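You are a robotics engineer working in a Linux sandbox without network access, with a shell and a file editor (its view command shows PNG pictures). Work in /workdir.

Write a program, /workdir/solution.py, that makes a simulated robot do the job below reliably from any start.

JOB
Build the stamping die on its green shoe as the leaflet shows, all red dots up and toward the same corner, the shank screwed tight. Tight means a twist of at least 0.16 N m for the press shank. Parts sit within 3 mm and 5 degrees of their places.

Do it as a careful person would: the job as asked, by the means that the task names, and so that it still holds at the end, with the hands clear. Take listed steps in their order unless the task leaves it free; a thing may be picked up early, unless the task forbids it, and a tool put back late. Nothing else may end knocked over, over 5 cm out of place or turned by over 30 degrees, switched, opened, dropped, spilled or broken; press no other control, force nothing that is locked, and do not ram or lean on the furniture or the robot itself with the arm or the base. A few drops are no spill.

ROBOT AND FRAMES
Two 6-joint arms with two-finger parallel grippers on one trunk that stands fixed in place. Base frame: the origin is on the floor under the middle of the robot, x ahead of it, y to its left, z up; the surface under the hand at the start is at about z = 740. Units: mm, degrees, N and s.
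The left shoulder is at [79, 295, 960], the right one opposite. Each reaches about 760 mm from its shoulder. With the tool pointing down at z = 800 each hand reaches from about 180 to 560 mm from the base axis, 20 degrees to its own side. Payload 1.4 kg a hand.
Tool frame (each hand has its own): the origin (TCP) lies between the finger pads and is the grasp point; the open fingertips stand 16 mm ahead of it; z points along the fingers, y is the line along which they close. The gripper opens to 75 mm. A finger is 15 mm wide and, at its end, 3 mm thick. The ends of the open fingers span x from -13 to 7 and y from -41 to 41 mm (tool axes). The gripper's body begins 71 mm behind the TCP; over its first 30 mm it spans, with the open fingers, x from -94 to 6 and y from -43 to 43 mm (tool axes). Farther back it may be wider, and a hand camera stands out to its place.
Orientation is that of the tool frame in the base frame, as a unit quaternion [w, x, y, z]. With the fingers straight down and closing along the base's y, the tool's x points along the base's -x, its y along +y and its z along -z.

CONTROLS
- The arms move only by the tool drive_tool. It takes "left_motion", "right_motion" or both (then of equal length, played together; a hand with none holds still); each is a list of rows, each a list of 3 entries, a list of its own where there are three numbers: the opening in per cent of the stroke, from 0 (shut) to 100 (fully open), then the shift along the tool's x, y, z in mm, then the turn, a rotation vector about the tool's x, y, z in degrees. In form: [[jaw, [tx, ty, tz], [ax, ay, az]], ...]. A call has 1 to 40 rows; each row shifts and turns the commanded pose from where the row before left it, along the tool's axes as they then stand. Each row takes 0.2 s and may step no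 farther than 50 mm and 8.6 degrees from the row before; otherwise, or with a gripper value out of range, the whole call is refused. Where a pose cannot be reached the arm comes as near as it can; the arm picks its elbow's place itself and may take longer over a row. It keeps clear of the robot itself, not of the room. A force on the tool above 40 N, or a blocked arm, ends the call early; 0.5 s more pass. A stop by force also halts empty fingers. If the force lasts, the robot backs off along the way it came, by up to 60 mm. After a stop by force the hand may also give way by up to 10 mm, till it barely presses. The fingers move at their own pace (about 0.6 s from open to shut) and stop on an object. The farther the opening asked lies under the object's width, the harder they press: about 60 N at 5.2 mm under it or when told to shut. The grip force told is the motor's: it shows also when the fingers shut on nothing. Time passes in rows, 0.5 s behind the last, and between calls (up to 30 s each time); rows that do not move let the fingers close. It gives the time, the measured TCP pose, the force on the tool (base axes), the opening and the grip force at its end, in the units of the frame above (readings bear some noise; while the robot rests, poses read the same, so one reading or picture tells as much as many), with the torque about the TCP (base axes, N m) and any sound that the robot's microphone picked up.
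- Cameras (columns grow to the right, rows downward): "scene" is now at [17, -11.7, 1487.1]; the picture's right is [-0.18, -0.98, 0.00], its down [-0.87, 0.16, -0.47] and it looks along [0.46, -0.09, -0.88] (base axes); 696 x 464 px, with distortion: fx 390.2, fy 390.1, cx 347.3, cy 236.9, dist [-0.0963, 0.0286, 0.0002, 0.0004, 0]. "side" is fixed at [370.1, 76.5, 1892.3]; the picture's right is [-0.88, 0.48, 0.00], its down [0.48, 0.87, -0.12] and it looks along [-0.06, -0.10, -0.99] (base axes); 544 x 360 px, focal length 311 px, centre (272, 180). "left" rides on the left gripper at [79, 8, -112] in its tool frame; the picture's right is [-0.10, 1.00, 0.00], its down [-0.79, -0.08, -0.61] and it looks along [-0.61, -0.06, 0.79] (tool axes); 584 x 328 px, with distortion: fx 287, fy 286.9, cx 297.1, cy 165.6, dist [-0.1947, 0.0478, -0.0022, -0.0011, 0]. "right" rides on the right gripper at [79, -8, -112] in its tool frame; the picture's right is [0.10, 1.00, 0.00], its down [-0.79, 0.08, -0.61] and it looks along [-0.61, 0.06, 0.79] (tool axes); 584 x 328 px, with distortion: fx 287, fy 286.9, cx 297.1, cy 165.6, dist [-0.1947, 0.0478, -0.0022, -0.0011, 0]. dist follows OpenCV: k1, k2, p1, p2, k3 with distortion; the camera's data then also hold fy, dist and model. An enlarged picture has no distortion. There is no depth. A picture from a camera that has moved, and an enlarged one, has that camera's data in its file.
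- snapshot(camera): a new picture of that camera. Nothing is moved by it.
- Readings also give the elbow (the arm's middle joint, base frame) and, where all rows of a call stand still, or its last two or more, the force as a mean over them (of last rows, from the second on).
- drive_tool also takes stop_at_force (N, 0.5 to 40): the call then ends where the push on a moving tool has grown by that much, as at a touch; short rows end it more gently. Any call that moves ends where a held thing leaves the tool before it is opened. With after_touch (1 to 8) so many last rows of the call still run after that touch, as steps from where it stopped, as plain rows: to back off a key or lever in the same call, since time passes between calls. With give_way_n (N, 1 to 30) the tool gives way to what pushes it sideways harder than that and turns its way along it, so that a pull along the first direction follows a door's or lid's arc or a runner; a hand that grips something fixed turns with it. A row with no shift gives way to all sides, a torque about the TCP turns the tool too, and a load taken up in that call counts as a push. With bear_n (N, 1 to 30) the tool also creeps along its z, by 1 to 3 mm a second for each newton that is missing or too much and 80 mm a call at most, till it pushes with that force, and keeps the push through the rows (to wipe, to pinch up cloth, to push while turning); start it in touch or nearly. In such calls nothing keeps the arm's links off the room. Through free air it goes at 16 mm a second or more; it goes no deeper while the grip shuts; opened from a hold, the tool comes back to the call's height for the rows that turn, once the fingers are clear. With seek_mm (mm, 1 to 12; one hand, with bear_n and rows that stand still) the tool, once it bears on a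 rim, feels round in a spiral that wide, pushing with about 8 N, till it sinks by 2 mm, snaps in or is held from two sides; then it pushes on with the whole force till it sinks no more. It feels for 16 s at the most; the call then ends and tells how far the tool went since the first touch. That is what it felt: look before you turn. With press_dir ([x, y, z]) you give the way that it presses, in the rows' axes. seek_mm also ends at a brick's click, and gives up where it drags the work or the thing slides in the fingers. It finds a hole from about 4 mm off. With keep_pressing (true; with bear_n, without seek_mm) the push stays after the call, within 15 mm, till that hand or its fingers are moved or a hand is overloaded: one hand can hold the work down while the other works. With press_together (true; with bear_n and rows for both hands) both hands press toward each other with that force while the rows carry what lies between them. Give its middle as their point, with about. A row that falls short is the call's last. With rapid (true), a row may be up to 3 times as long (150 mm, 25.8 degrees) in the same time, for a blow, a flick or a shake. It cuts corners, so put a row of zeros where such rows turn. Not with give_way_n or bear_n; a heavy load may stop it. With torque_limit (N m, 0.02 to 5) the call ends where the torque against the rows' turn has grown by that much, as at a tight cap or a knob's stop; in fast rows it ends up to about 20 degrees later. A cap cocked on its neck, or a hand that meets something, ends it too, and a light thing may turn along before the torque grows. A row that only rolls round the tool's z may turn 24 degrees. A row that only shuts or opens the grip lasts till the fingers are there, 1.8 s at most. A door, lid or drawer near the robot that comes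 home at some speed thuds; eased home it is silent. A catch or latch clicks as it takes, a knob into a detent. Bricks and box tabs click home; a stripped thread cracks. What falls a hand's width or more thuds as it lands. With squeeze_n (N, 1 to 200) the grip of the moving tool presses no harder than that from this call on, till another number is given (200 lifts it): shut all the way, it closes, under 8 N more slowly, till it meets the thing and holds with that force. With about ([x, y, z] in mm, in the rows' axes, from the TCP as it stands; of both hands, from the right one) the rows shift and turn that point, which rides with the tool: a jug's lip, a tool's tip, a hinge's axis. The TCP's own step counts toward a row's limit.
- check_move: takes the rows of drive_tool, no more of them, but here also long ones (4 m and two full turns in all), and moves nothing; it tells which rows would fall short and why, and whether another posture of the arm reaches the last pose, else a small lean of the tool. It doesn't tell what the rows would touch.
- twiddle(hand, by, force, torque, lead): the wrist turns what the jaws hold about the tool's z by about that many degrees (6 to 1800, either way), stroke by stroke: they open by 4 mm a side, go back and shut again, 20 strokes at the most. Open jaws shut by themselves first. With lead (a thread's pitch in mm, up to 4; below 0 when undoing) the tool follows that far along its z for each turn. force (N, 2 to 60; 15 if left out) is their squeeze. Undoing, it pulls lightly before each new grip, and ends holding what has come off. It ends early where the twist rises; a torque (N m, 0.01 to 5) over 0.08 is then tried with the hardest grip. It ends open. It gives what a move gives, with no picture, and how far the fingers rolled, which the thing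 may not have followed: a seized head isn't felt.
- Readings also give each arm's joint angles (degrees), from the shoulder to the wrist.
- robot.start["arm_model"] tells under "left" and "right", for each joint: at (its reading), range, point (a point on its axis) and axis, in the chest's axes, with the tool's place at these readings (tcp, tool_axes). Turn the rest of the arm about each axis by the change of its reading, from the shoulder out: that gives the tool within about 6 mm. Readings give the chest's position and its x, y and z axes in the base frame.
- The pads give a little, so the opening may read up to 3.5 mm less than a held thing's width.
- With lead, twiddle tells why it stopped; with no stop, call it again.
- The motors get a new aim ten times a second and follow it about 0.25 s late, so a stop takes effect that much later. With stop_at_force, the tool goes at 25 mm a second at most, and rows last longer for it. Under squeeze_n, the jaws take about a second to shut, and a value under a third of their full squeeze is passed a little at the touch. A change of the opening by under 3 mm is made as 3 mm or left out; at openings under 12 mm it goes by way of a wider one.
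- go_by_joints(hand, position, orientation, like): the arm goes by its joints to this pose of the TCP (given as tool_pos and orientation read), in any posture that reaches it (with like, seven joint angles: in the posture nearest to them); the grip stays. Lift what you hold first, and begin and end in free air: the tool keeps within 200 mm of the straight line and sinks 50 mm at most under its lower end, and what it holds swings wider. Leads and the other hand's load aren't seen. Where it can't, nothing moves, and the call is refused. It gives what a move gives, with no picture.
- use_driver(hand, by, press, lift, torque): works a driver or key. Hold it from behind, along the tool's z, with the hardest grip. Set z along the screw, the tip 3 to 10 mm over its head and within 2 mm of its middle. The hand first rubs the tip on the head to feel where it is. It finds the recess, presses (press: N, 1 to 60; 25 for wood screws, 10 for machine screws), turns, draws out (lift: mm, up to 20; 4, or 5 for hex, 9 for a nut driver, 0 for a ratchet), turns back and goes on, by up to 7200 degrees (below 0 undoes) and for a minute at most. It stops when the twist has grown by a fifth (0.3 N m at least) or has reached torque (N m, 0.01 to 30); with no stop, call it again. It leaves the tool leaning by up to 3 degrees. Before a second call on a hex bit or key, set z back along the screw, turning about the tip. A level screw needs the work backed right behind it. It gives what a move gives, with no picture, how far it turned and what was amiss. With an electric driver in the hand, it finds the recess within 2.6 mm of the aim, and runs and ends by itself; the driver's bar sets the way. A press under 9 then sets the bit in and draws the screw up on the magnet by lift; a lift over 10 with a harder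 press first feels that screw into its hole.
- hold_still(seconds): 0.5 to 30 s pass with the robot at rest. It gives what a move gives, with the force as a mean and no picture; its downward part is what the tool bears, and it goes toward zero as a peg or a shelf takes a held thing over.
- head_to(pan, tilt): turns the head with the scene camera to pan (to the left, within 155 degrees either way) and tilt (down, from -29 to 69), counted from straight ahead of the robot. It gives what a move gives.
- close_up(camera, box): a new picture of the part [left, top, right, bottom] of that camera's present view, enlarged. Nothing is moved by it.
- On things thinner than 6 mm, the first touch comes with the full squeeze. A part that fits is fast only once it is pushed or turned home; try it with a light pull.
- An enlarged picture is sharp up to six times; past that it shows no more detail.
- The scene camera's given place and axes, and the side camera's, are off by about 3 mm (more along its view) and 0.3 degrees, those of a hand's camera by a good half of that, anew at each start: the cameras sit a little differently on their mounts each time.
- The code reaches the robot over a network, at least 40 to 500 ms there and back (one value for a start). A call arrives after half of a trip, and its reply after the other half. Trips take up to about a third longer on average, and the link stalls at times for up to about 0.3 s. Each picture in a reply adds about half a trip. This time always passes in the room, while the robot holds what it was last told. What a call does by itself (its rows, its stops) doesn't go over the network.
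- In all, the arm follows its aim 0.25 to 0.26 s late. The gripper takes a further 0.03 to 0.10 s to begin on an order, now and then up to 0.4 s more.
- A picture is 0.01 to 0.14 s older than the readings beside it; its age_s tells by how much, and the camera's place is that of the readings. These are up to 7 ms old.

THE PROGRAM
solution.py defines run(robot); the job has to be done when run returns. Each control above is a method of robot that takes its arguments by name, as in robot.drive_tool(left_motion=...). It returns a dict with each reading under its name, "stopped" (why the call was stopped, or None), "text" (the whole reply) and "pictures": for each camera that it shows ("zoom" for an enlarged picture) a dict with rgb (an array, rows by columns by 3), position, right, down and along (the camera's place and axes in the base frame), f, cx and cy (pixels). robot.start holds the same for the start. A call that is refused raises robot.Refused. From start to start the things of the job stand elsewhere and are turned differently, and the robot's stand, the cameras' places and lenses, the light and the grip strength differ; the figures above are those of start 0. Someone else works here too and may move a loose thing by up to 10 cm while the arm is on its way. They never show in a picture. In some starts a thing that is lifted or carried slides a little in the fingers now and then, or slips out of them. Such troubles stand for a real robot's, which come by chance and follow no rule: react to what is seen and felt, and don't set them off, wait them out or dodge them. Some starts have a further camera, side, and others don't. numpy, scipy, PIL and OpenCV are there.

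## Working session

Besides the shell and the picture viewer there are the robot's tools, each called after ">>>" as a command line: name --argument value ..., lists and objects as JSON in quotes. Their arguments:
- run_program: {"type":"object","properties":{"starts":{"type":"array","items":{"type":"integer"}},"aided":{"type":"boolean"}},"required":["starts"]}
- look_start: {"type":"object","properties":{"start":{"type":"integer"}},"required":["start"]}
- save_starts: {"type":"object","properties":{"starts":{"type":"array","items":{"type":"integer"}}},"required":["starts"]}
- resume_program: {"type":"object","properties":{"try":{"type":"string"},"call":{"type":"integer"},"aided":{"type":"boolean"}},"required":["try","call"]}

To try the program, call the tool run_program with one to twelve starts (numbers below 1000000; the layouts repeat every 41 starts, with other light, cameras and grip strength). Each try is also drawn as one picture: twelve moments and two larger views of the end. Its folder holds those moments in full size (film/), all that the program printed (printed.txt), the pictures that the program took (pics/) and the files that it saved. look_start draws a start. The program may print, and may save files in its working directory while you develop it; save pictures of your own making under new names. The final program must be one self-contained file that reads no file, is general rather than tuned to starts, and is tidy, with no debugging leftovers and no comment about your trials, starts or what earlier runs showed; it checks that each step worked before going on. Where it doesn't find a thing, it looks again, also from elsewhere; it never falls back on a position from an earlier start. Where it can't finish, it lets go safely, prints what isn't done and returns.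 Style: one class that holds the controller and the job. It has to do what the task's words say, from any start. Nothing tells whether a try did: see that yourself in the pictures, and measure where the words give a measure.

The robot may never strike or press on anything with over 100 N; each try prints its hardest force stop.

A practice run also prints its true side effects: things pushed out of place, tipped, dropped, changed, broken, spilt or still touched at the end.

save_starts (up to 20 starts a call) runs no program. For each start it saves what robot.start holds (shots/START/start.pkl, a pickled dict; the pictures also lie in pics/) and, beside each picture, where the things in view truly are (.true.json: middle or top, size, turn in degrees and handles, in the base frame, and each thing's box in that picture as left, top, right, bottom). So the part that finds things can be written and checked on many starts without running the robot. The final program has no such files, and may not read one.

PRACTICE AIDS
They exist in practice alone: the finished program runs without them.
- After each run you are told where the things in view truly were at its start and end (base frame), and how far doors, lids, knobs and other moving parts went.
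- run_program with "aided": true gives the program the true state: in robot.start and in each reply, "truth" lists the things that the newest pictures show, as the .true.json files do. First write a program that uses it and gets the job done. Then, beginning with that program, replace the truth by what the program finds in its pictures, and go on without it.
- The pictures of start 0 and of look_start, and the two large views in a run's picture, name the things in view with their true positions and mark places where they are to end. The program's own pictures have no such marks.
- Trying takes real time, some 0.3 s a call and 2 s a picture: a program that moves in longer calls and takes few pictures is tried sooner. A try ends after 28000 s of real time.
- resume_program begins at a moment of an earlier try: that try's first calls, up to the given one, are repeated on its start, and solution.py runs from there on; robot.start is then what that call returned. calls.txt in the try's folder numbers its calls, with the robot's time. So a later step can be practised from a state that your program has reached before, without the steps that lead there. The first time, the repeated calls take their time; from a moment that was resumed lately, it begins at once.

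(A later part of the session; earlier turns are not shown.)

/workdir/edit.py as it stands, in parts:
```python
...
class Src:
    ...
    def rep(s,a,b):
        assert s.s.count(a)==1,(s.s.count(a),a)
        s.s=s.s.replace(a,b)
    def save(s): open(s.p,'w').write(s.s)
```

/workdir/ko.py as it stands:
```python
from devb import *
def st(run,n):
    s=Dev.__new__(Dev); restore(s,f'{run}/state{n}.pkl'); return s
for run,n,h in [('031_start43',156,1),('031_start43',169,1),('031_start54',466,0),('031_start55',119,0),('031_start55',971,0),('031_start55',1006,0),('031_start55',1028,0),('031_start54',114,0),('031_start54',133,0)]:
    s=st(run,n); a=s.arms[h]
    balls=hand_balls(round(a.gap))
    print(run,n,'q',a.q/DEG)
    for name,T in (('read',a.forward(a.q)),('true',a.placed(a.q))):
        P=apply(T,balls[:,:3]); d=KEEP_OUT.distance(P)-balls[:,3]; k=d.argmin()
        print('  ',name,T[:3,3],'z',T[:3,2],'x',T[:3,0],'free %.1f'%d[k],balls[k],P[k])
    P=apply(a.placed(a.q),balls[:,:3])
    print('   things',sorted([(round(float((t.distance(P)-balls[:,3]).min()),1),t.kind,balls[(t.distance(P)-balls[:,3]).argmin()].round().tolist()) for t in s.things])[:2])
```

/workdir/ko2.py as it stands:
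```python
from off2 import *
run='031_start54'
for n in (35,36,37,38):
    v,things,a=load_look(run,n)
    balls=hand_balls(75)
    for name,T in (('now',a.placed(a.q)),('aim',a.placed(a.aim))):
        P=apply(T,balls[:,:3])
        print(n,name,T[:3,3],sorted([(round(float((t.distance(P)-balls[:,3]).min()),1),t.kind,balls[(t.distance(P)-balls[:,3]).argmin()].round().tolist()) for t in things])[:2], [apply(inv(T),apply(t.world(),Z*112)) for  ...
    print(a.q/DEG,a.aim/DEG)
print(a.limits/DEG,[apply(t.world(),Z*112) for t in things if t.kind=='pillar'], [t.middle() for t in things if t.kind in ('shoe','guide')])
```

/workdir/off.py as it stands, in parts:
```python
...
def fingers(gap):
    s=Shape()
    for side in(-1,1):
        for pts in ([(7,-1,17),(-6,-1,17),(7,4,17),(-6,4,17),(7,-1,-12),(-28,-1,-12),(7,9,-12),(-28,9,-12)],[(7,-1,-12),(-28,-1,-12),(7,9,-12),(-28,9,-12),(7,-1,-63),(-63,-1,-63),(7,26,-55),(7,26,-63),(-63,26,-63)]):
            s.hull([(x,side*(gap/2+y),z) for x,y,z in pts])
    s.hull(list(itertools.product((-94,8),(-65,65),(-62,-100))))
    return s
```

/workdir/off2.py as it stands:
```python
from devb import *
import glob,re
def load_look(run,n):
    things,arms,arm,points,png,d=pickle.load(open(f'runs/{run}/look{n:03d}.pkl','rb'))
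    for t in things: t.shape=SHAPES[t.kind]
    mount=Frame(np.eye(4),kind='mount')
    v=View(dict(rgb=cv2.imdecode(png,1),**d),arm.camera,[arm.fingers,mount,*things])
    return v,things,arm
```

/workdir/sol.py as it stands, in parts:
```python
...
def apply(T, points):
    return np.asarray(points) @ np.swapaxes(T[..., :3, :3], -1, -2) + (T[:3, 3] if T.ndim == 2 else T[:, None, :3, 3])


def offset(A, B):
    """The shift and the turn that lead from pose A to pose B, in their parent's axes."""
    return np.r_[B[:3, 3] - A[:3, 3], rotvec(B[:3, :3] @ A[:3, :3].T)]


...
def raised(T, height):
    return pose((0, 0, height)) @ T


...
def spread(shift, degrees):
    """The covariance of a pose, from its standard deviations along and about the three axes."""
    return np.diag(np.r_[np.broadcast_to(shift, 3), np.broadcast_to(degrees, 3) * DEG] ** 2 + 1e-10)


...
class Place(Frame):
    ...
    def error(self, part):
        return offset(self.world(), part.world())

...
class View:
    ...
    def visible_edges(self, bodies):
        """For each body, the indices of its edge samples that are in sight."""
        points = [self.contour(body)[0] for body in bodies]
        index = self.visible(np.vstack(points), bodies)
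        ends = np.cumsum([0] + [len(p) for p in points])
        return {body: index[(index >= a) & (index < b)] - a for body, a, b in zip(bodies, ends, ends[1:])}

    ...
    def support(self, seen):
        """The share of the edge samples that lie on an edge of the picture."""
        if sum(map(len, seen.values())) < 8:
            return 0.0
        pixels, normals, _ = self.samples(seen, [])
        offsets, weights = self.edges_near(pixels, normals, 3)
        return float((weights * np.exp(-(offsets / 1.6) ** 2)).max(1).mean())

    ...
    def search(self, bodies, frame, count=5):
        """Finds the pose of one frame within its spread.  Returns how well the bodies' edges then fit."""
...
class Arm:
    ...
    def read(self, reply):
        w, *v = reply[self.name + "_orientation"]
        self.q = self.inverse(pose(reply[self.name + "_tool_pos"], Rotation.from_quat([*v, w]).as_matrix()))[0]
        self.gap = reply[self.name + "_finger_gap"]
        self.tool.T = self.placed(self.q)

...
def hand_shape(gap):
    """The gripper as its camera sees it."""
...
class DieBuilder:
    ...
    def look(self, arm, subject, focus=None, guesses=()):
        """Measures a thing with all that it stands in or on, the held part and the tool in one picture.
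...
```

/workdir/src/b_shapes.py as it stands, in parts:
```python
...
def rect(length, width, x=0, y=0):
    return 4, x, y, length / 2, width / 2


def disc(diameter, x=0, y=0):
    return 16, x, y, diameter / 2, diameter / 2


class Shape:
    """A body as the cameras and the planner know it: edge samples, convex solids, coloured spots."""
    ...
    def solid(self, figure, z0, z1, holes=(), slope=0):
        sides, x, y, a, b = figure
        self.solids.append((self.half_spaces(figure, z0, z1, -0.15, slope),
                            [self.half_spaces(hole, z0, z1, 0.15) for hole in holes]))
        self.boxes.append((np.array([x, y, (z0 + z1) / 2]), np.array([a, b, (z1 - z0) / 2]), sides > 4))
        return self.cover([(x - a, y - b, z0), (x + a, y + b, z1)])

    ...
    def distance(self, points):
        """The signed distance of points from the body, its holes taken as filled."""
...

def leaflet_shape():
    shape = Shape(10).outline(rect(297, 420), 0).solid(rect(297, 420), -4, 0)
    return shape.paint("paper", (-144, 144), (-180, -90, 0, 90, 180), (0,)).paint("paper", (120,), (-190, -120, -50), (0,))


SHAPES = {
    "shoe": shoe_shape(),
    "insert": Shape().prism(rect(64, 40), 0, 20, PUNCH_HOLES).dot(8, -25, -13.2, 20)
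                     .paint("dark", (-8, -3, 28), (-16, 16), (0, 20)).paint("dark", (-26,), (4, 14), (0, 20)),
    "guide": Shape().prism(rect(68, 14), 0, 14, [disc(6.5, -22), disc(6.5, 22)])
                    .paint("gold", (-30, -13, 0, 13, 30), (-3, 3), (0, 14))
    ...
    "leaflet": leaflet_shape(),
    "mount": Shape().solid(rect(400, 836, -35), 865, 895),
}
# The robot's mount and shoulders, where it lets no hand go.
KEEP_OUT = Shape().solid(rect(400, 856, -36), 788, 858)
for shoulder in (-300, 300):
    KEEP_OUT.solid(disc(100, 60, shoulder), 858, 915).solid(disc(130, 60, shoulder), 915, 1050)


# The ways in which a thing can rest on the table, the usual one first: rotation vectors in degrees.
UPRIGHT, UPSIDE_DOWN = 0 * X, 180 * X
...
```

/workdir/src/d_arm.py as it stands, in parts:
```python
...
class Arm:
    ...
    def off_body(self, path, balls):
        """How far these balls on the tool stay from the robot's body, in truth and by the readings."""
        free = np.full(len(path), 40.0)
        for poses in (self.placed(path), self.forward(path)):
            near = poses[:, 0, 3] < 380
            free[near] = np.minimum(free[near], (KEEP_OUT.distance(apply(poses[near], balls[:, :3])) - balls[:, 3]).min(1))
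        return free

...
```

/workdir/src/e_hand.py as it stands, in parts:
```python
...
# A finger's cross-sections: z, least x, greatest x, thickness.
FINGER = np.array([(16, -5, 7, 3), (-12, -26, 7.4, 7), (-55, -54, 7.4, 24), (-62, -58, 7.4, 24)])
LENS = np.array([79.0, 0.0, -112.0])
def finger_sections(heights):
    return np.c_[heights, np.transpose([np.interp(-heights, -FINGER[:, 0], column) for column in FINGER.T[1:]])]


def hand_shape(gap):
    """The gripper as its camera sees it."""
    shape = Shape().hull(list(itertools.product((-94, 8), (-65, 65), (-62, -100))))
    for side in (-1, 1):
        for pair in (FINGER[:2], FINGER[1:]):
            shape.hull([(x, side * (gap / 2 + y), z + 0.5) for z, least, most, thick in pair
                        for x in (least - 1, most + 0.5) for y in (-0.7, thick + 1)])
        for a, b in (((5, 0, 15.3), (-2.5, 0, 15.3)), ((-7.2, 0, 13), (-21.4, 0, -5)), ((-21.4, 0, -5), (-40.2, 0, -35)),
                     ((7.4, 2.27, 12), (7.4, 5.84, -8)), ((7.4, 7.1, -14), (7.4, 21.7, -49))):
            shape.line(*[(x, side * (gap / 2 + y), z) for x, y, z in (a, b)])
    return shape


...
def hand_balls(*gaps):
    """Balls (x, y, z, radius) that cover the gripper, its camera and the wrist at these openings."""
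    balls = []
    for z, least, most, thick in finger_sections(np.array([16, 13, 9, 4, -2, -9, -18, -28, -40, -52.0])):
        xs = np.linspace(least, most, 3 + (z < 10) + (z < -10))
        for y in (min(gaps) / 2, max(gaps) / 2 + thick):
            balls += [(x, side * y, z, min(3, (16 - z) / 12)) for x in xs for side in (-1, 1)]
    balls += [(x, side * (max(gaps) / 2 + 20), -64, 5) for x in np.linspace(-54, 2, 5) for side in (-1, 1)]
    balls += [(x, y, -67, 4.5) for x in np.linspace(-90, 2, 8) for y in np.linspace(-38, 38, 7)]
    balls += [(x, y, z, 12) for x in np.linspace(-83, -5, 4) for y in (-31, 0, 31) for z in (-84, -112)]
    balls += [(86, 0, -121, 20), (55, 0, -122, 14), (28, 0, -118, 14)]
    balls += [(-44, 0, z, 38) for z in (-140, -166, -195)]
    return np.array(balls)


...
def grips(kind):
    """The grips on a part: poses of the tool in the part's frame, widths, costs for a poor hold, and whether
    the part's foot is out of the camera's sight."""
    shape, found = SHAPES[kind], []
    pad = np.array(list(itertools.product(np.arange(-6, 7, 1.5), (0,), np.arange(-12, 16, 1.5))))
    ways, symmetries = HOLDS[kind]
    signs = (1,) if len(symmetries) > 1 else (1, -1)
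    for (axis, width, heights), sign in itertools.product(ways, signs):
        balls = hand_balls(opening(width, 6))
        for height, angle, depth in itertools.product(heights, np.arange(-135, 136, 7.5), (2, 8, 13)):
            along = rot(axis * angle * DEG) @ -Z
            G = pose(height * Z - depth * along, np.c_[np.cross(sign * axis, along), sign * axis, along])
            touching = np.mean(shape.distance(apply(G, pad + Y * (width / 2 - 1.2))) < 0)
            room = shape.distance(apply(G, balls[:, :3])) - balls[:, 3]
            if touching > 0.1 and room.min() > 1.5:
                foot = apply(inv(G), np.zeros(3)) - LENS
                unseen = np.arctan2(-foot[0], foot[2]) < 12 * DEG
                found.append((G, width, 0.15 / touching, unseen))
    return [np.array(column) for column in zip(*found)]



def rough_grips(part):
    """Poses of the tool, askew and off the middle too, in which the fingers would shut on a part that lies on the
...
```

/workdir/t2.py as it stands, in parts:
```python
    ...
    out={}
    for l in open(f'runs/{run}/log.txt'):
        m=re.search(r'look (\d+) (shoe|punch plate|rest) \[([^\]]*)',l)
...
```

View /workdir/v/a.png

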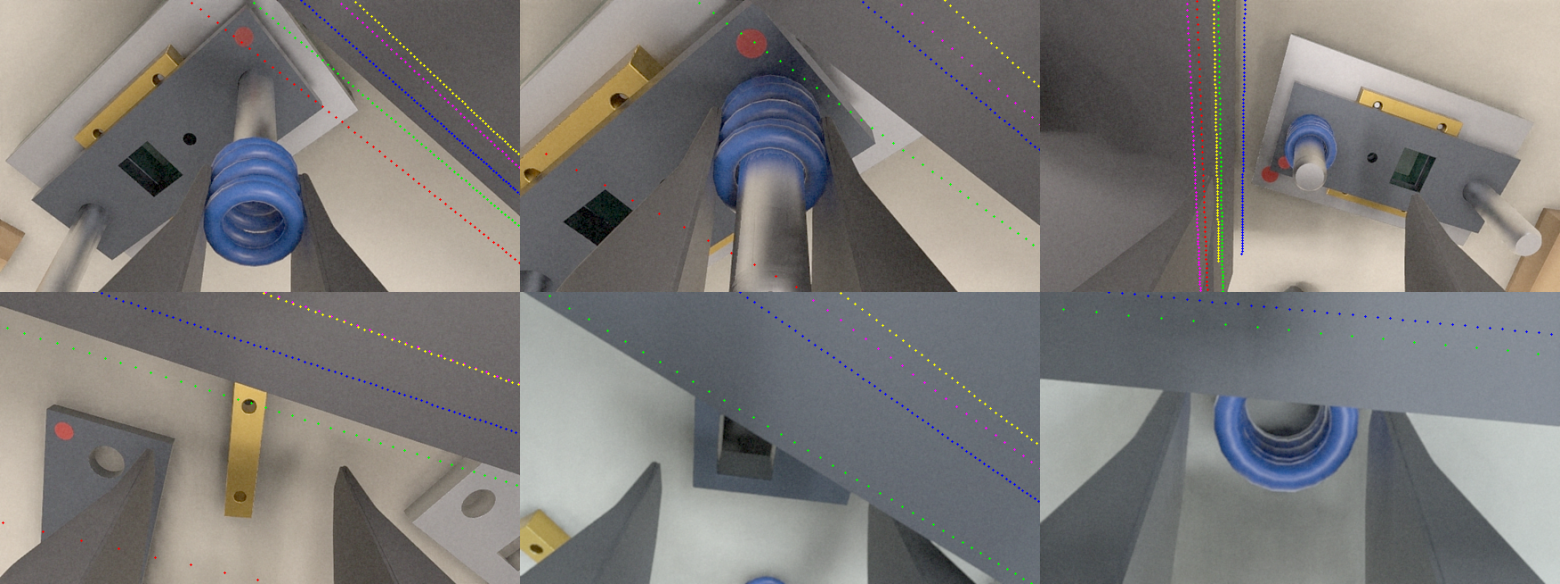

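```bash
cd /workdir && cat edit.py && cp -r src src_v2
python3 - <<'E'
from edit import Src
s=Src('src/e_hand.py')
s.rep('FINGER = np.array([(16, -5, 7, 3), (-12, -26, 7.4, 7), (-55, -54, 7.4, 24), (-62, -58, 7.4, 24)])',
      'FINGER = np.array([(16, -5, 7, 3), (-12, -30, 7.4, 7), (-32, -56, 7.4, 15), (-46, -92, 7.4, 21), (-62, -94, 7.4, 24)])')
s.rep('''        for pair in (FINGER[:2], FINGER[1:]):
''','''        for pair in (FINGER[:2], FINGER[1:3], FINGER[2:]):
''')
s.rep('''finger_sections(np.array([16, 13, 9, 4, -2, -9, -18, -28, -40, -52.0])):
        xs = np.linspace(least, most, 3 + (z < 10) + (z < -10))
        for y in (min(gaps) / 2, max(gaps) / 2 + thick):
            balls += [(x, side * y, z, min(3, (16 - z) / 12)) for x in xs for side in (-1, 1)]
    balls += [(x, side * (max(gaps) / 2 + 20), -64, 5) for x in np.linspace(-54, 2, 5) for side in (-1, 1)]
''','''finger_sections(np.array([16, 13, 9, 4, -2, -9, -18, -28, -38, -48, -60.0])):
        xs = np.linspace(least, most, max(3, int((most - least) / 16) + 2))
        for y in (min(gaps) / 2, max(gaps) / 2 + thick):
            balls += [(x, side * y, z, min(2, (16 - z) / 16)) for x in xs for side in (-1, 1)]
''')
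s.rep('''    return [np.array(column) for column in zip(*found)]



def''','''    return [np.array(column) for column in zip(*found)]


def''')
s.save()
s=Src('src/b_shapes.py')
s.rep('''    "mount": Shape().solid(rect(400, 836, -35), 865, 895),
}
# The robot's mount and shoulders, where it lets no hand go.
KEEP_OUT = Shape().solid(rect(400, 856, -36), 788, 858)
for shoulder in (-300, 300):
    KEEP_OUT.solid(disc(100, 60, shoulder), 858, 915).solid(disc(130, 60, shoulder), 915, 1050)


''','''    "mount": mount_shape(),
}

''')
s.rep('''def leaflet_shape():''','''def mount_shape():
    """The robot's beam and shoulders."""
    shape = Shape().solid(rect(400, 856, -36), 788, 858)
    for y in (-300, 300):
        shape.solid(disc(100, 60, y), 858, 915).solid(disc(130, 60, y), 915, 1050)
    return shape


def leaflet_shape():''')
s.save()
s=Src('src/d_arm.py')
s.rep('''            free[near] = np.minimum(free[near], (KEEP_OUT.distance(apply(poses[near], balls[:, :3])) - balls[:, 3]).min(1))''',
'''            distances = SHAPES["mount"].distance(apply(poses[near], balls[:, :3])) - balls[:, 3]
            free[near] = np.minimum(free[near], distances.min(1))''')
s.save()
E
python3 build.py; sed -i 's/KEEP_OUT/SHAPES["mount"]/' ko.py; OMP_NUM_THREADS=1 python3 ko.py | grep -v true; OMP_NUM_THREADS=1 python3 ko2.py | cut -c1-150 | grep now;  python3 lg.py runs/031_start45 465 479 150
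```

```text
import re
class Src:
    def __init__(s,p): s.p=p; s.s=open(p).read()
    def sub(s,name,new):
        m=re.search(r'    def %s\(self.*?(?=\n    def |\n    # ---|\n    @|\n\ndef |\Z)'%name,s.s,re.S)
        s.s=s.s[:m.start()]+new.strip('\n')+'\n'+s.s[m.end():] if new else s.s[:m.start()]+s.s[m.end()+1:]
    def rep(s,a,b):
        assert s.s.count(a)==1,(s.s.count(a),a)
        s.s=s.s.replace(a,b)
    def save(s): open(s.p,'w').write(s.s)
1859 lines
031_start43 156 q [-54.15  21.56  42.11  25.34   2.45  29.3 ]
   read [226.7 117.9 772.6] z [ 0.04  0.01 -1.  ] x [-0.11  0.99  0.01] free -0.0 [  7.4  -57.62 -60.     2.  ] [165.98 118.01 829.95]
   things [(7.5, 'stripper', [-5.0, -34.0, 16.0, 0.0]), (75.0, 'punch plate', [7.0, 39.0, 4.0, 1.0])]
031_start43 169 q [-59.65  37.31  20.84  51.25  12.82  22.11]
   read [229.3 115.6 787.7] z [ 0.03  0.39 -0.92] x [-0.11  0.92  0.39] free 3.6 [  7.4  -57.62 -60.     2.  ] [169.56  93.63 841.77]
   things [(20.1, 'stripper', [-5.0, -34.0, 16.0, 0.0]), (72.8, 'punch plate', [-5.0, 37.0, 16.0, 0.0])]
031_start54 466 q [ 63.4   37.91   5.72  42.86   7.78 -87.31]
   read [264.3  60.6 798.3] z [-0.09  0.12 -0.99] x [ 0.87 -0.48 -0.14] free -4.3 [-92.25  55.38 -48.     2.  ] [161.73  50.9  855.45]
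   things [(25.1, 'punch plate', [7.0, 34.0, 16.0, 0.0]), (116.2, 'pillar', [86.0, 0.0, -121.0, 20.0])]
031_start55 119 q [ 59.69  29.6   21.69  30.83  10.08 -53.93]
   read [245.7   6.5 790.7] z [-0.08  0.2  -0.98] x [ 0.4  -0.89 -0.22] free -2.6 [-92.25  58.88 -48.     2.  ] [158.88  54.43 857.38]
   things [(20.7, 'guide', [7.0, -38.0, 16.0, 0.0]), (31.2, 'stripper', [7.0, 40.0, 16.0, 0.0])]
031_start55 971 q [-28.01  36.43  14.98  68.54  -9.38 -43.78]
   read [ 238.3 -459.5  832.2] z [-0.51  0.09 -0.85] x [-0.82 -0.34  0.46] free 50.4 [ 7.  40.5 16.   0. ] [ 214.37 -422.46  831.59]
   things [(-2.6, 'top plate', [-92.0, 59.0, -48.0, 2.0]), (8.5, 'pillar', [-92.0, 59.0, -48.0, 2.0])]
031_start55 1006 q [-54.87   0.04  54.02  31.03   7.72 105.23]
   read [ 252.9 -462.3  829.6] z [ 0.16  0.01 -0.99] x [0.93 0.35 0.15] free 5.0 [-63.78 -58.88 -48.     2.  ] [ 166.08 -429.44  864.54]
   things [(27.0, 'top plate', [7.0, -55.0, -38.0, 2.0]), (32.0, 'punch plate', [7.0, -47.0, -18.0, 2.0])]
031_start55 1028 q [-23.99  46.36  15.22  59.79  -9.62 -43.27]
   read [ 248.2 -446.6  773.1] z [-0.54  0.06 -0.84] x [-0.79 -0.39  0.48] free 66.6 [ 7.  21.5 16.   0. ] [ 227.63 -428.66  768.41]
   things [(-5.5, 'stripper', [-71.0, 36.0, -38.0, 2.0]), (-0.9, 'punch plate', [-51.0, 38.0, -67.0, 4.0])]
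031_start54 114 q [  9.82  22.52  38.81   7.56 -11.99  44.04]
   read [ 405.2 -245.1  779.6] z [ 0.38 -0.14 -0.91] x [-0.73  0.56 -0.39] free 112.5 [  86.    0. -121.   20.] [ 296.51 -179.06  856.16]
   things [(-8.5, 'pillar', [-71.0, 38.0, -38.0, 2.0]), (4.7, 'block', [-8.0, 41.0, 13.0, 0.0])]
031_start54 133 q [  9.49  22.2   38.89   8.08 -11.49  43.42]
   read [ 403.3 -246.3  780.5] z [ 0.38 -0.14 -0.92] x [-0.73  0.56 -0.39] free 110.7 [  86.    0. -121.   20.] [ 294.73 -181.27  858.1 ]
   things [(-7.0, 'pillar', [-71.0, 38.0, -38.0, 2.0]), (6.6, 'block', [-8.0, 41.0, 13.0, 0.0])]
35 now [ 381.6  -249.62  792.46] [(2.9, 'pillar', [-92.0, 59.0, -48.0, 2.0]), (21.4, 'guide', [7.0, -38.0, 16.0, 0.0])] [array([-92.2 ,  50.25, -43.  
36 now [ 395.2  -249.69  780.6 ] [(0.9, 'pillar', [-78.0, 38.0, -48.0, 2.0]), (7.8, 'guide', [7.0, -40.0, 16.0, 0.0])] [array([-85.64,  46.74, -51.96]
37 now [ 392.59 -250.59  779.8 ] [(1.5, 'pillar', [-92.0, 59.0, -48.0, 2.0]), (7.1, 'guide', [7.0, -40.0, 16.0, 0.0])] [array([-87.62,  48.88, -51.95]
38 now [ 392.86 -252.15  779.49] [(0.8, 'pillar', [-78.0, 59.0, -48.0, 2.0]), (7.0, 'guide', [7.0, -40.0, 16.0, 0.0])] [array([-86.35,  50.4 , -52.74]
 465.1 . r 1 miss [0.3 -0.4 0.1 | -0.1 -0.3 -0.2] F [0.1, -0.9, 1.9] Tz 0.1 gap 25.10 53.90 
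 467.1 . r 7 miss [-0.7 -0.2 -3.8 | -0.0 0.3 -0.1] F [-2.6, -0.1, -1.8] Tz 0.0 gap 25.10 54.20 
 467.1 hold 148 shank 0.79 [-0.40 -0.14 0.29 | -0.05 -0.56 -0.35]
 471.4 . r 17 miss [0.7 0.1 2.1 | -0.0 0.2 0.2] F [0.3, 0.2, -2.1] Tz 0.0 gap 25.10 53.30 
 471.4 hold 149 shank 0.85 [-0.01 0.05 -0.09 | 0.01 0.10 0.11]
 472.6 . r 2 miss [-0.2 0.2 1.2 | 0.0 -0.1 -0.1] F [-0.6, -0.5, -1.1] Tz -0.0 gap 25.10 54.30 
 474.4 . r 7 miss [-0.2 0.0 19.1 | -0.1 -0.1 -0.1] F [1.2, 0.0, 2.4] Tz -0.0 gap 25.10 53.80 stopped in row 5 (right hand): the force on the tool chan
 475.2 . r 1 miss [0.1 -0.2 2.6 | 0.1 0.1 -0.0] F [-2.6, 0.9, 4.5] Tz -0.0 gap 25.10 54.50 
 476.2 . r 1 miss [0.4 0.2 -0.1 | 0.0 0.2 0.1] F [1.0, -0.1, 0.1] Tz -0.0 gap 32.10 0.40 
 478.0 . r 6 miss [0.4 0.5 -2.3 | -0.0 -0.2 0.1] F [1.4, 0.7, -1.2] Tz -0.0 gap 32.10 0.10 
 478.0 look 150 shank [0.82 0.82 0.92] f 470 rel [0.36 -0.00 1.06 | 0.28 0.49 0.04] 
 478.0 MARK shank 363
 478.0 plan shank 3.50 (np.float64(3.9294379895785014), 'right', array([ 553.87, -317.33, 754.9 ])) None
```

```bash
cd /workdir && cat > se.py <<'E'
from off2 import *
def settles(run):
    L=open(f'runs/{run}/log.txt').read().split('\n')
    for a,b,c in zip(L,L[1:],L[2:]):
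        m=re.search(r' look (\d+) (.*?) \[',b)
        if m and ' error ' in c and ' hold ' not in a: yield int(m.group(1)),m.group(2),c
res={}
for run in sys.argv[1:]:
  for n,kind,line in settles(run):
    v,things,arm=load_look(run,n)
    arm.fingers.shape=hand_shape(arm.gap)
    b=DieBuilder.__new__(DieBuilder); b.things=things; b.missing=[]; b.hand_view=lambda *a:v
    c=[t for t in things if t.kind==kind and t.parent is not None and t.cov[2,2]>8]
    if not c: continue
    part=c[0]; seat=part.seat
    if not b.look(arm,part,part.place): continue
    z=part.place.error(part)[2]; free=v.support(v.visible_edges([part])); out=[]
    for dz in (0,-4,-7):
        part.put(part.parent,raised(seat,dz),spread((0.7,0.7,0.7),(1,1,1)))
        f=v.search([part],part,3); out.append(f'{f-free:5.2f}/{offset(seat,part.T)[2]-dz:4.1f}')
    res.setdefault(kind,[]).append(f'{run[-2:]} {n:3d} z {z:4.1f} fit {free:.2f} | '+' '.join(out))
for k,r in res.items(): print(k); print('\n'.join(r))
E
OMP_NUM_THREADS=1 python3 se.py 031_start54 031_start43 031_start55 031_start52 031_start45 2>&1 | tail -90
```

```text
45  14 z  0.4 fit 0.80 | -0.00/ 0.3  0.02/ 3.0 -0.02/ 5.1
guide
54  33 z -0.6 fit 0.86 |  0.00/-0.6 -0.00/ 2.9 -0.49/-1.2
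54  59 z -1.0 fit 0.88 | -0.00/-0.8 -0.00/ 2.4 -0.10/ 1.8
43  27 z -0.7 fit 0.90 | -0.01/-0.6 -0.02/ 2.4 -0.10/ 3.9
43  38 z -0.6 fit 0.93 | -0.00/-0.5 -0.01/ 2.8 -0.15/ 2.4
55  27 z -0.4 fit 0.82 |  0.00/-0.3 -0.01/ 3.2 -0.44/ 1.7
55  44 z -0.7 fit 0.90 | -0.00/-0.5 -0.00/ 2.5 -0.12/ 1.0
52  29 z -0.7 fit 0.87 |  0.01/-0.6 -0.01/ 2.7 -0.05/ 2.3
52  41 z -0.4 fit 0.91 |  0.00/-0.3 -0.00/ 3.5 -0.60/-0.2
45  23 z -0.8 fit 0.89 | -0.00/-0.7 -0.01/ 2.7 -0.19/ 1.2
45  36 z -1.0 fit 0.89 | -0.00/-0.8 -0.01/ 2.4 -0.12/ 1.4
pillar
54  62 z  0.7 fit 0.72 |  0.01/ 0.2 -0.13/-0.2 -0.12/ 0.0
54  72 z -1.2 fit 0.83 | -0.00/-0.5 -0.01/ 1.2 -0.06/ 2.4
54  81 z -1.2 fit 0.75 | -0.00/-0.3 -0.00/ 0.7 -0.03/ 1.3
43  47 z  1.1 fit 0.82 |  0.00/ 0.4 -0.03/ 1.6 -0.09/ 0.5
43  58 z -0.3 fit 0.81 |  0.00/-0.1 -0.01/ 1.2 -0.07/ 0.1
55  53 z -0.5 fit 0.79 |  0.01/-0.2 -0.01/ 1.2 -0.06/ 2.0
55  64 z -0.6 fit 0.76 | -0.00/-0.2 -0.02/ 1.1 -0.06/ 2.0
52  52 z -1.1 fit 0.83 | -0.00/-0.5 -0.01/ 0.9 -0.06/ 1.7
52  63 z  1.3 fit 0.87 |  0.00/ 0.5 -0.06/ 1.3 -0.10/ 0.9
45  48 z  0.5 fit 0.90 | -0.00/ 0.3 -0.03/ 2.2 -0.08/-0.7
45  59 z  0.1 fit 0.78 |  0.00/ 0.0 -0.03/ 1.2 -0.10/ 0.1
stripper
54 101 z  0.7 fit 0.84 | -0.00/ 0.6 -0.01/ 4.2 -0.03/ 6.8
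43  81 z  0.8 fit 0.84 |  0.00/ 0.8 -0.01/ 4.3 -0.03/ 6.9
55  76 z  0.9 fit 0.85 |  0.00/ 0.8 -0.02/ 4.3 -0.03/ 6.9
52  74 z  0.7 fit 0.87 | -0.00/ 0.6 -0.01/ 4.2 -0.41/ 0.1
45  71 z  0.5 fit 0.84 |  0.00/ 0.5 -0.01/ 4.0 -0.02/ 6.6
spring
54 112 z -1.0 fit 0.70 | -0.01/-0.4 -0.03/ 1.1 -0.12/ 0.5
54 125 z  4.9 fit 0.66 | -0.03/ 1.3 -0.01/-0.1 -0.06/-0.0
54 139 z  2.3 fit 0.64 | -0.03/ 0.5 -0.10/ 0.2 -0.06/-0.1
54 144 z  2.5 fit 0.66 | -0.02/ 1.4 -0.03/-0.3 -0.03/ 0.4
43  91 z  3.6 fit 0.79 | -0.04/ 0.5 -0.10/ 1.0 -0.14/ 1.2
43 104 z  2.2 fit 0.76 | -0.03/ 0.6 -0.10/ 0.6 -0.11/-0.1
43 108 z  1.7 fit 0.72 |  0.02/ 0.5 -0.11/ 0.6 -0.11/ 0.2
43 114 z  2.3 fit 0.70 | -0.05/ 0.9 -0.06/ 0.0 -0.11/-0.3
43 124 z  1.5 fit 0.76 | -0.04/ 0.3 -0.11/-0.2 -0.11/ 0.4
55  85 z  3.9 fit 0.70 | -0.01/ 0.2 -0.03/ 0.0 -0.05/ 0.2
55  98 z  1.2 fit 0.70 |  0.01/ 0.1 -0.01/ 0.1 -0.05/ 0.1
55 110 z -0.3 fit 0.60 |  0.04/-0.1  0.04/ 0.1  0.04/ 0.2
55 123 z  7.9 fit 0.74 | -0.02/ 1.0 -0.16/-0.1 -0.13/-0.1
55 135 z -0.1 fit 0.65 |  0.04/-0.1 -0.18/ 0.2 -0.05/ 0.2
55 148 z  2.2 fit 0.71 | -0.02/ 0.7 -0.08/ 1.0 -0.09/ 0.3
52  87 z  0.0 fit 0.68 | -0.02/-0.3 -0.06/ 1.0 -0.07/ 0.6
52  99 z  2.8 fit 0.74 | -0.08/ 1.1 -0.15/ 0.4 -0.18/ 0.0
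45  81 z  2.5 fit 0.75 | -0.01/ 1.2 -0.05/ 0.9 -0.12/ 0.0
45  92 z  2.9 fit 0.72 | -0.03/ 0.0  0.04/ 1.0 -0.08/-0.2
punch plate
54 179 z  1.0 fit 0.78 |  0.00/ 0.8 -0.02/ 3.7 -0.11/ 4.8
43 140 z  1.0 fit 0.85 | -0.00/ 0.3 -0.01/ 3.5 -0.02/ 6.1
55 190 z  1.6 fit 0.83 |  0.00/ 1.0 -0.02/ 3.4 -0.20/ 3.3
52 120 z  0.3 fit 0.86 |  0.00/ 0.2 -0.01/ 3.5 -0.00/ 6.1
45 101 z  0.2 fit 0.84 |  0.00/ 0.2 -0.01/ 3.7 -0.21/ 4.8
round punch
54 188 z  1.5 fit 0.78 | -0.01/ 0.4 -0.06/ 0.8 -0.15/ 1.1
43 152 z  2.0 fit 0.78 | -0.02/ 0.4 -0.07/ 0.7 -0.25/ 0.0
55 206 z  3.4 fit 0.76 |  0.01/ 0.9 -0.24/ 0.1 -0.24/ 0.3
52 136 z  2.9 fit 0.94 | -0.02/ 0.5 -0.15/ 1.0 -0.28/ 1.0
45 113 z  0.5 fit 0.66 | -0.01/ 0.3 -0.01/ 1.7 -0.12/-0.7
square punch
54 205 z  0.2 fit 0.78 | -0.00/ 0.1 -0.10/ 2.5 -0.29/-0.5
43 162 z  0.7 fit 0.73 |  0.00/ 0.5 -0.02/ 1.7 -0.17/ 2.7
55 232 z  1.0 fit 0.83 |  0.00/ 0.6 -0.03/ 3.3 -0.34/ 0.5
52 147 z -2.1 fit 0.84 | -0.05/-1.2  0.01/ 0.7 -0.02/ 2.2
45 130 z -1.9 fit 0.89 | -0.04/-1.0  0.01/ 0.9 -0.02/ 2.5
top plate
54 230 z  2.4 fit 0.89 | -0.00/ 2.1 -0.02/ 5.5 -0.46/ 1.0
54 301 z -0.5 fit 0.92 | -0.00/-0.5 -0.00/ 3.3 -0.28/ 2.1
54 310 z -0.6 fit 0.92 |  0.03/-0.6 -0.00/ 3.3 -0.01/ 6.1
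43 174 z  0.2 fit 0.90 |  0.00/ 0.2  0.00/ 3.6 -0.04/ 5.8
43 236 z  0.3 fit 0.93 |  0.00/ 0.3 -0.01/ 3.8 -0.05/ 6.2
55 295 z  4.0 fit 0.88 | -0.01/ 3.0 -0.06/ 5.7 -0.29/ 4.2
55 304 z  0.1 fit 0.90 |  0.00/ 0.1  0.00/ 3.3 -0.03/ 5.8
52 160 z -0.1 fit 0.92 |  0.00/-0.1 -0.00/ 3.8 -0.34/ 3.2
52 234 z  0.0 fit 0.93 |  0.01/ 0.0  0.00/ 3.5 -0.23/ 4.7
45 141 z -0.2 fit 0.93 |  0.00/-0.2 -0.00/ 3.7 -0.34/ 3.0
45 215 z -1.1 fit 0.90 |  0.00/-1.0 -0.02/ 2.4 -0.03/ 4.9
shank
54 244 z -0.4 fit 0.74 |  0.03/-0.3  0.02/ 1.8 -0.01/ 3.3
54 291 z -0.3 fit 0.74 |  0.00/-0.1 -0.01/ 2.2 -0.07/ 3.7
43 185 z -0.9 fit 0.88 | -0.00/-0.5 -0.01/ 1.8 -0.08/ 3.5
43 227 z -0.3 fit 0.77 |  0.00/-0.2 -0.03/ 2.1 -0.10/ 3.6
55 347 z  0.2 fit 0.69 | -0.00/ 0.1 -0.15/ 2.2 -0.31/ 0.2
52 178 z  0.2 fit 0.71 |  0.01/ 0.2 -0.17/ 2.0 -0.30/ 2.2
52 225 z -0.2 fit 0.73 |  0.01/-0.3 -0.02/ 2.0 -0.10/ 3.6
45 162 z  0.1 fit 0.81 | -0.00/ 0.0 -0.03/ 2.5 -0.15/ 3.2
45 206 z -0.3 fit 0.80 |  0.01/-0.2 -0.03/ 2.4 -0.10/ 3.9
```

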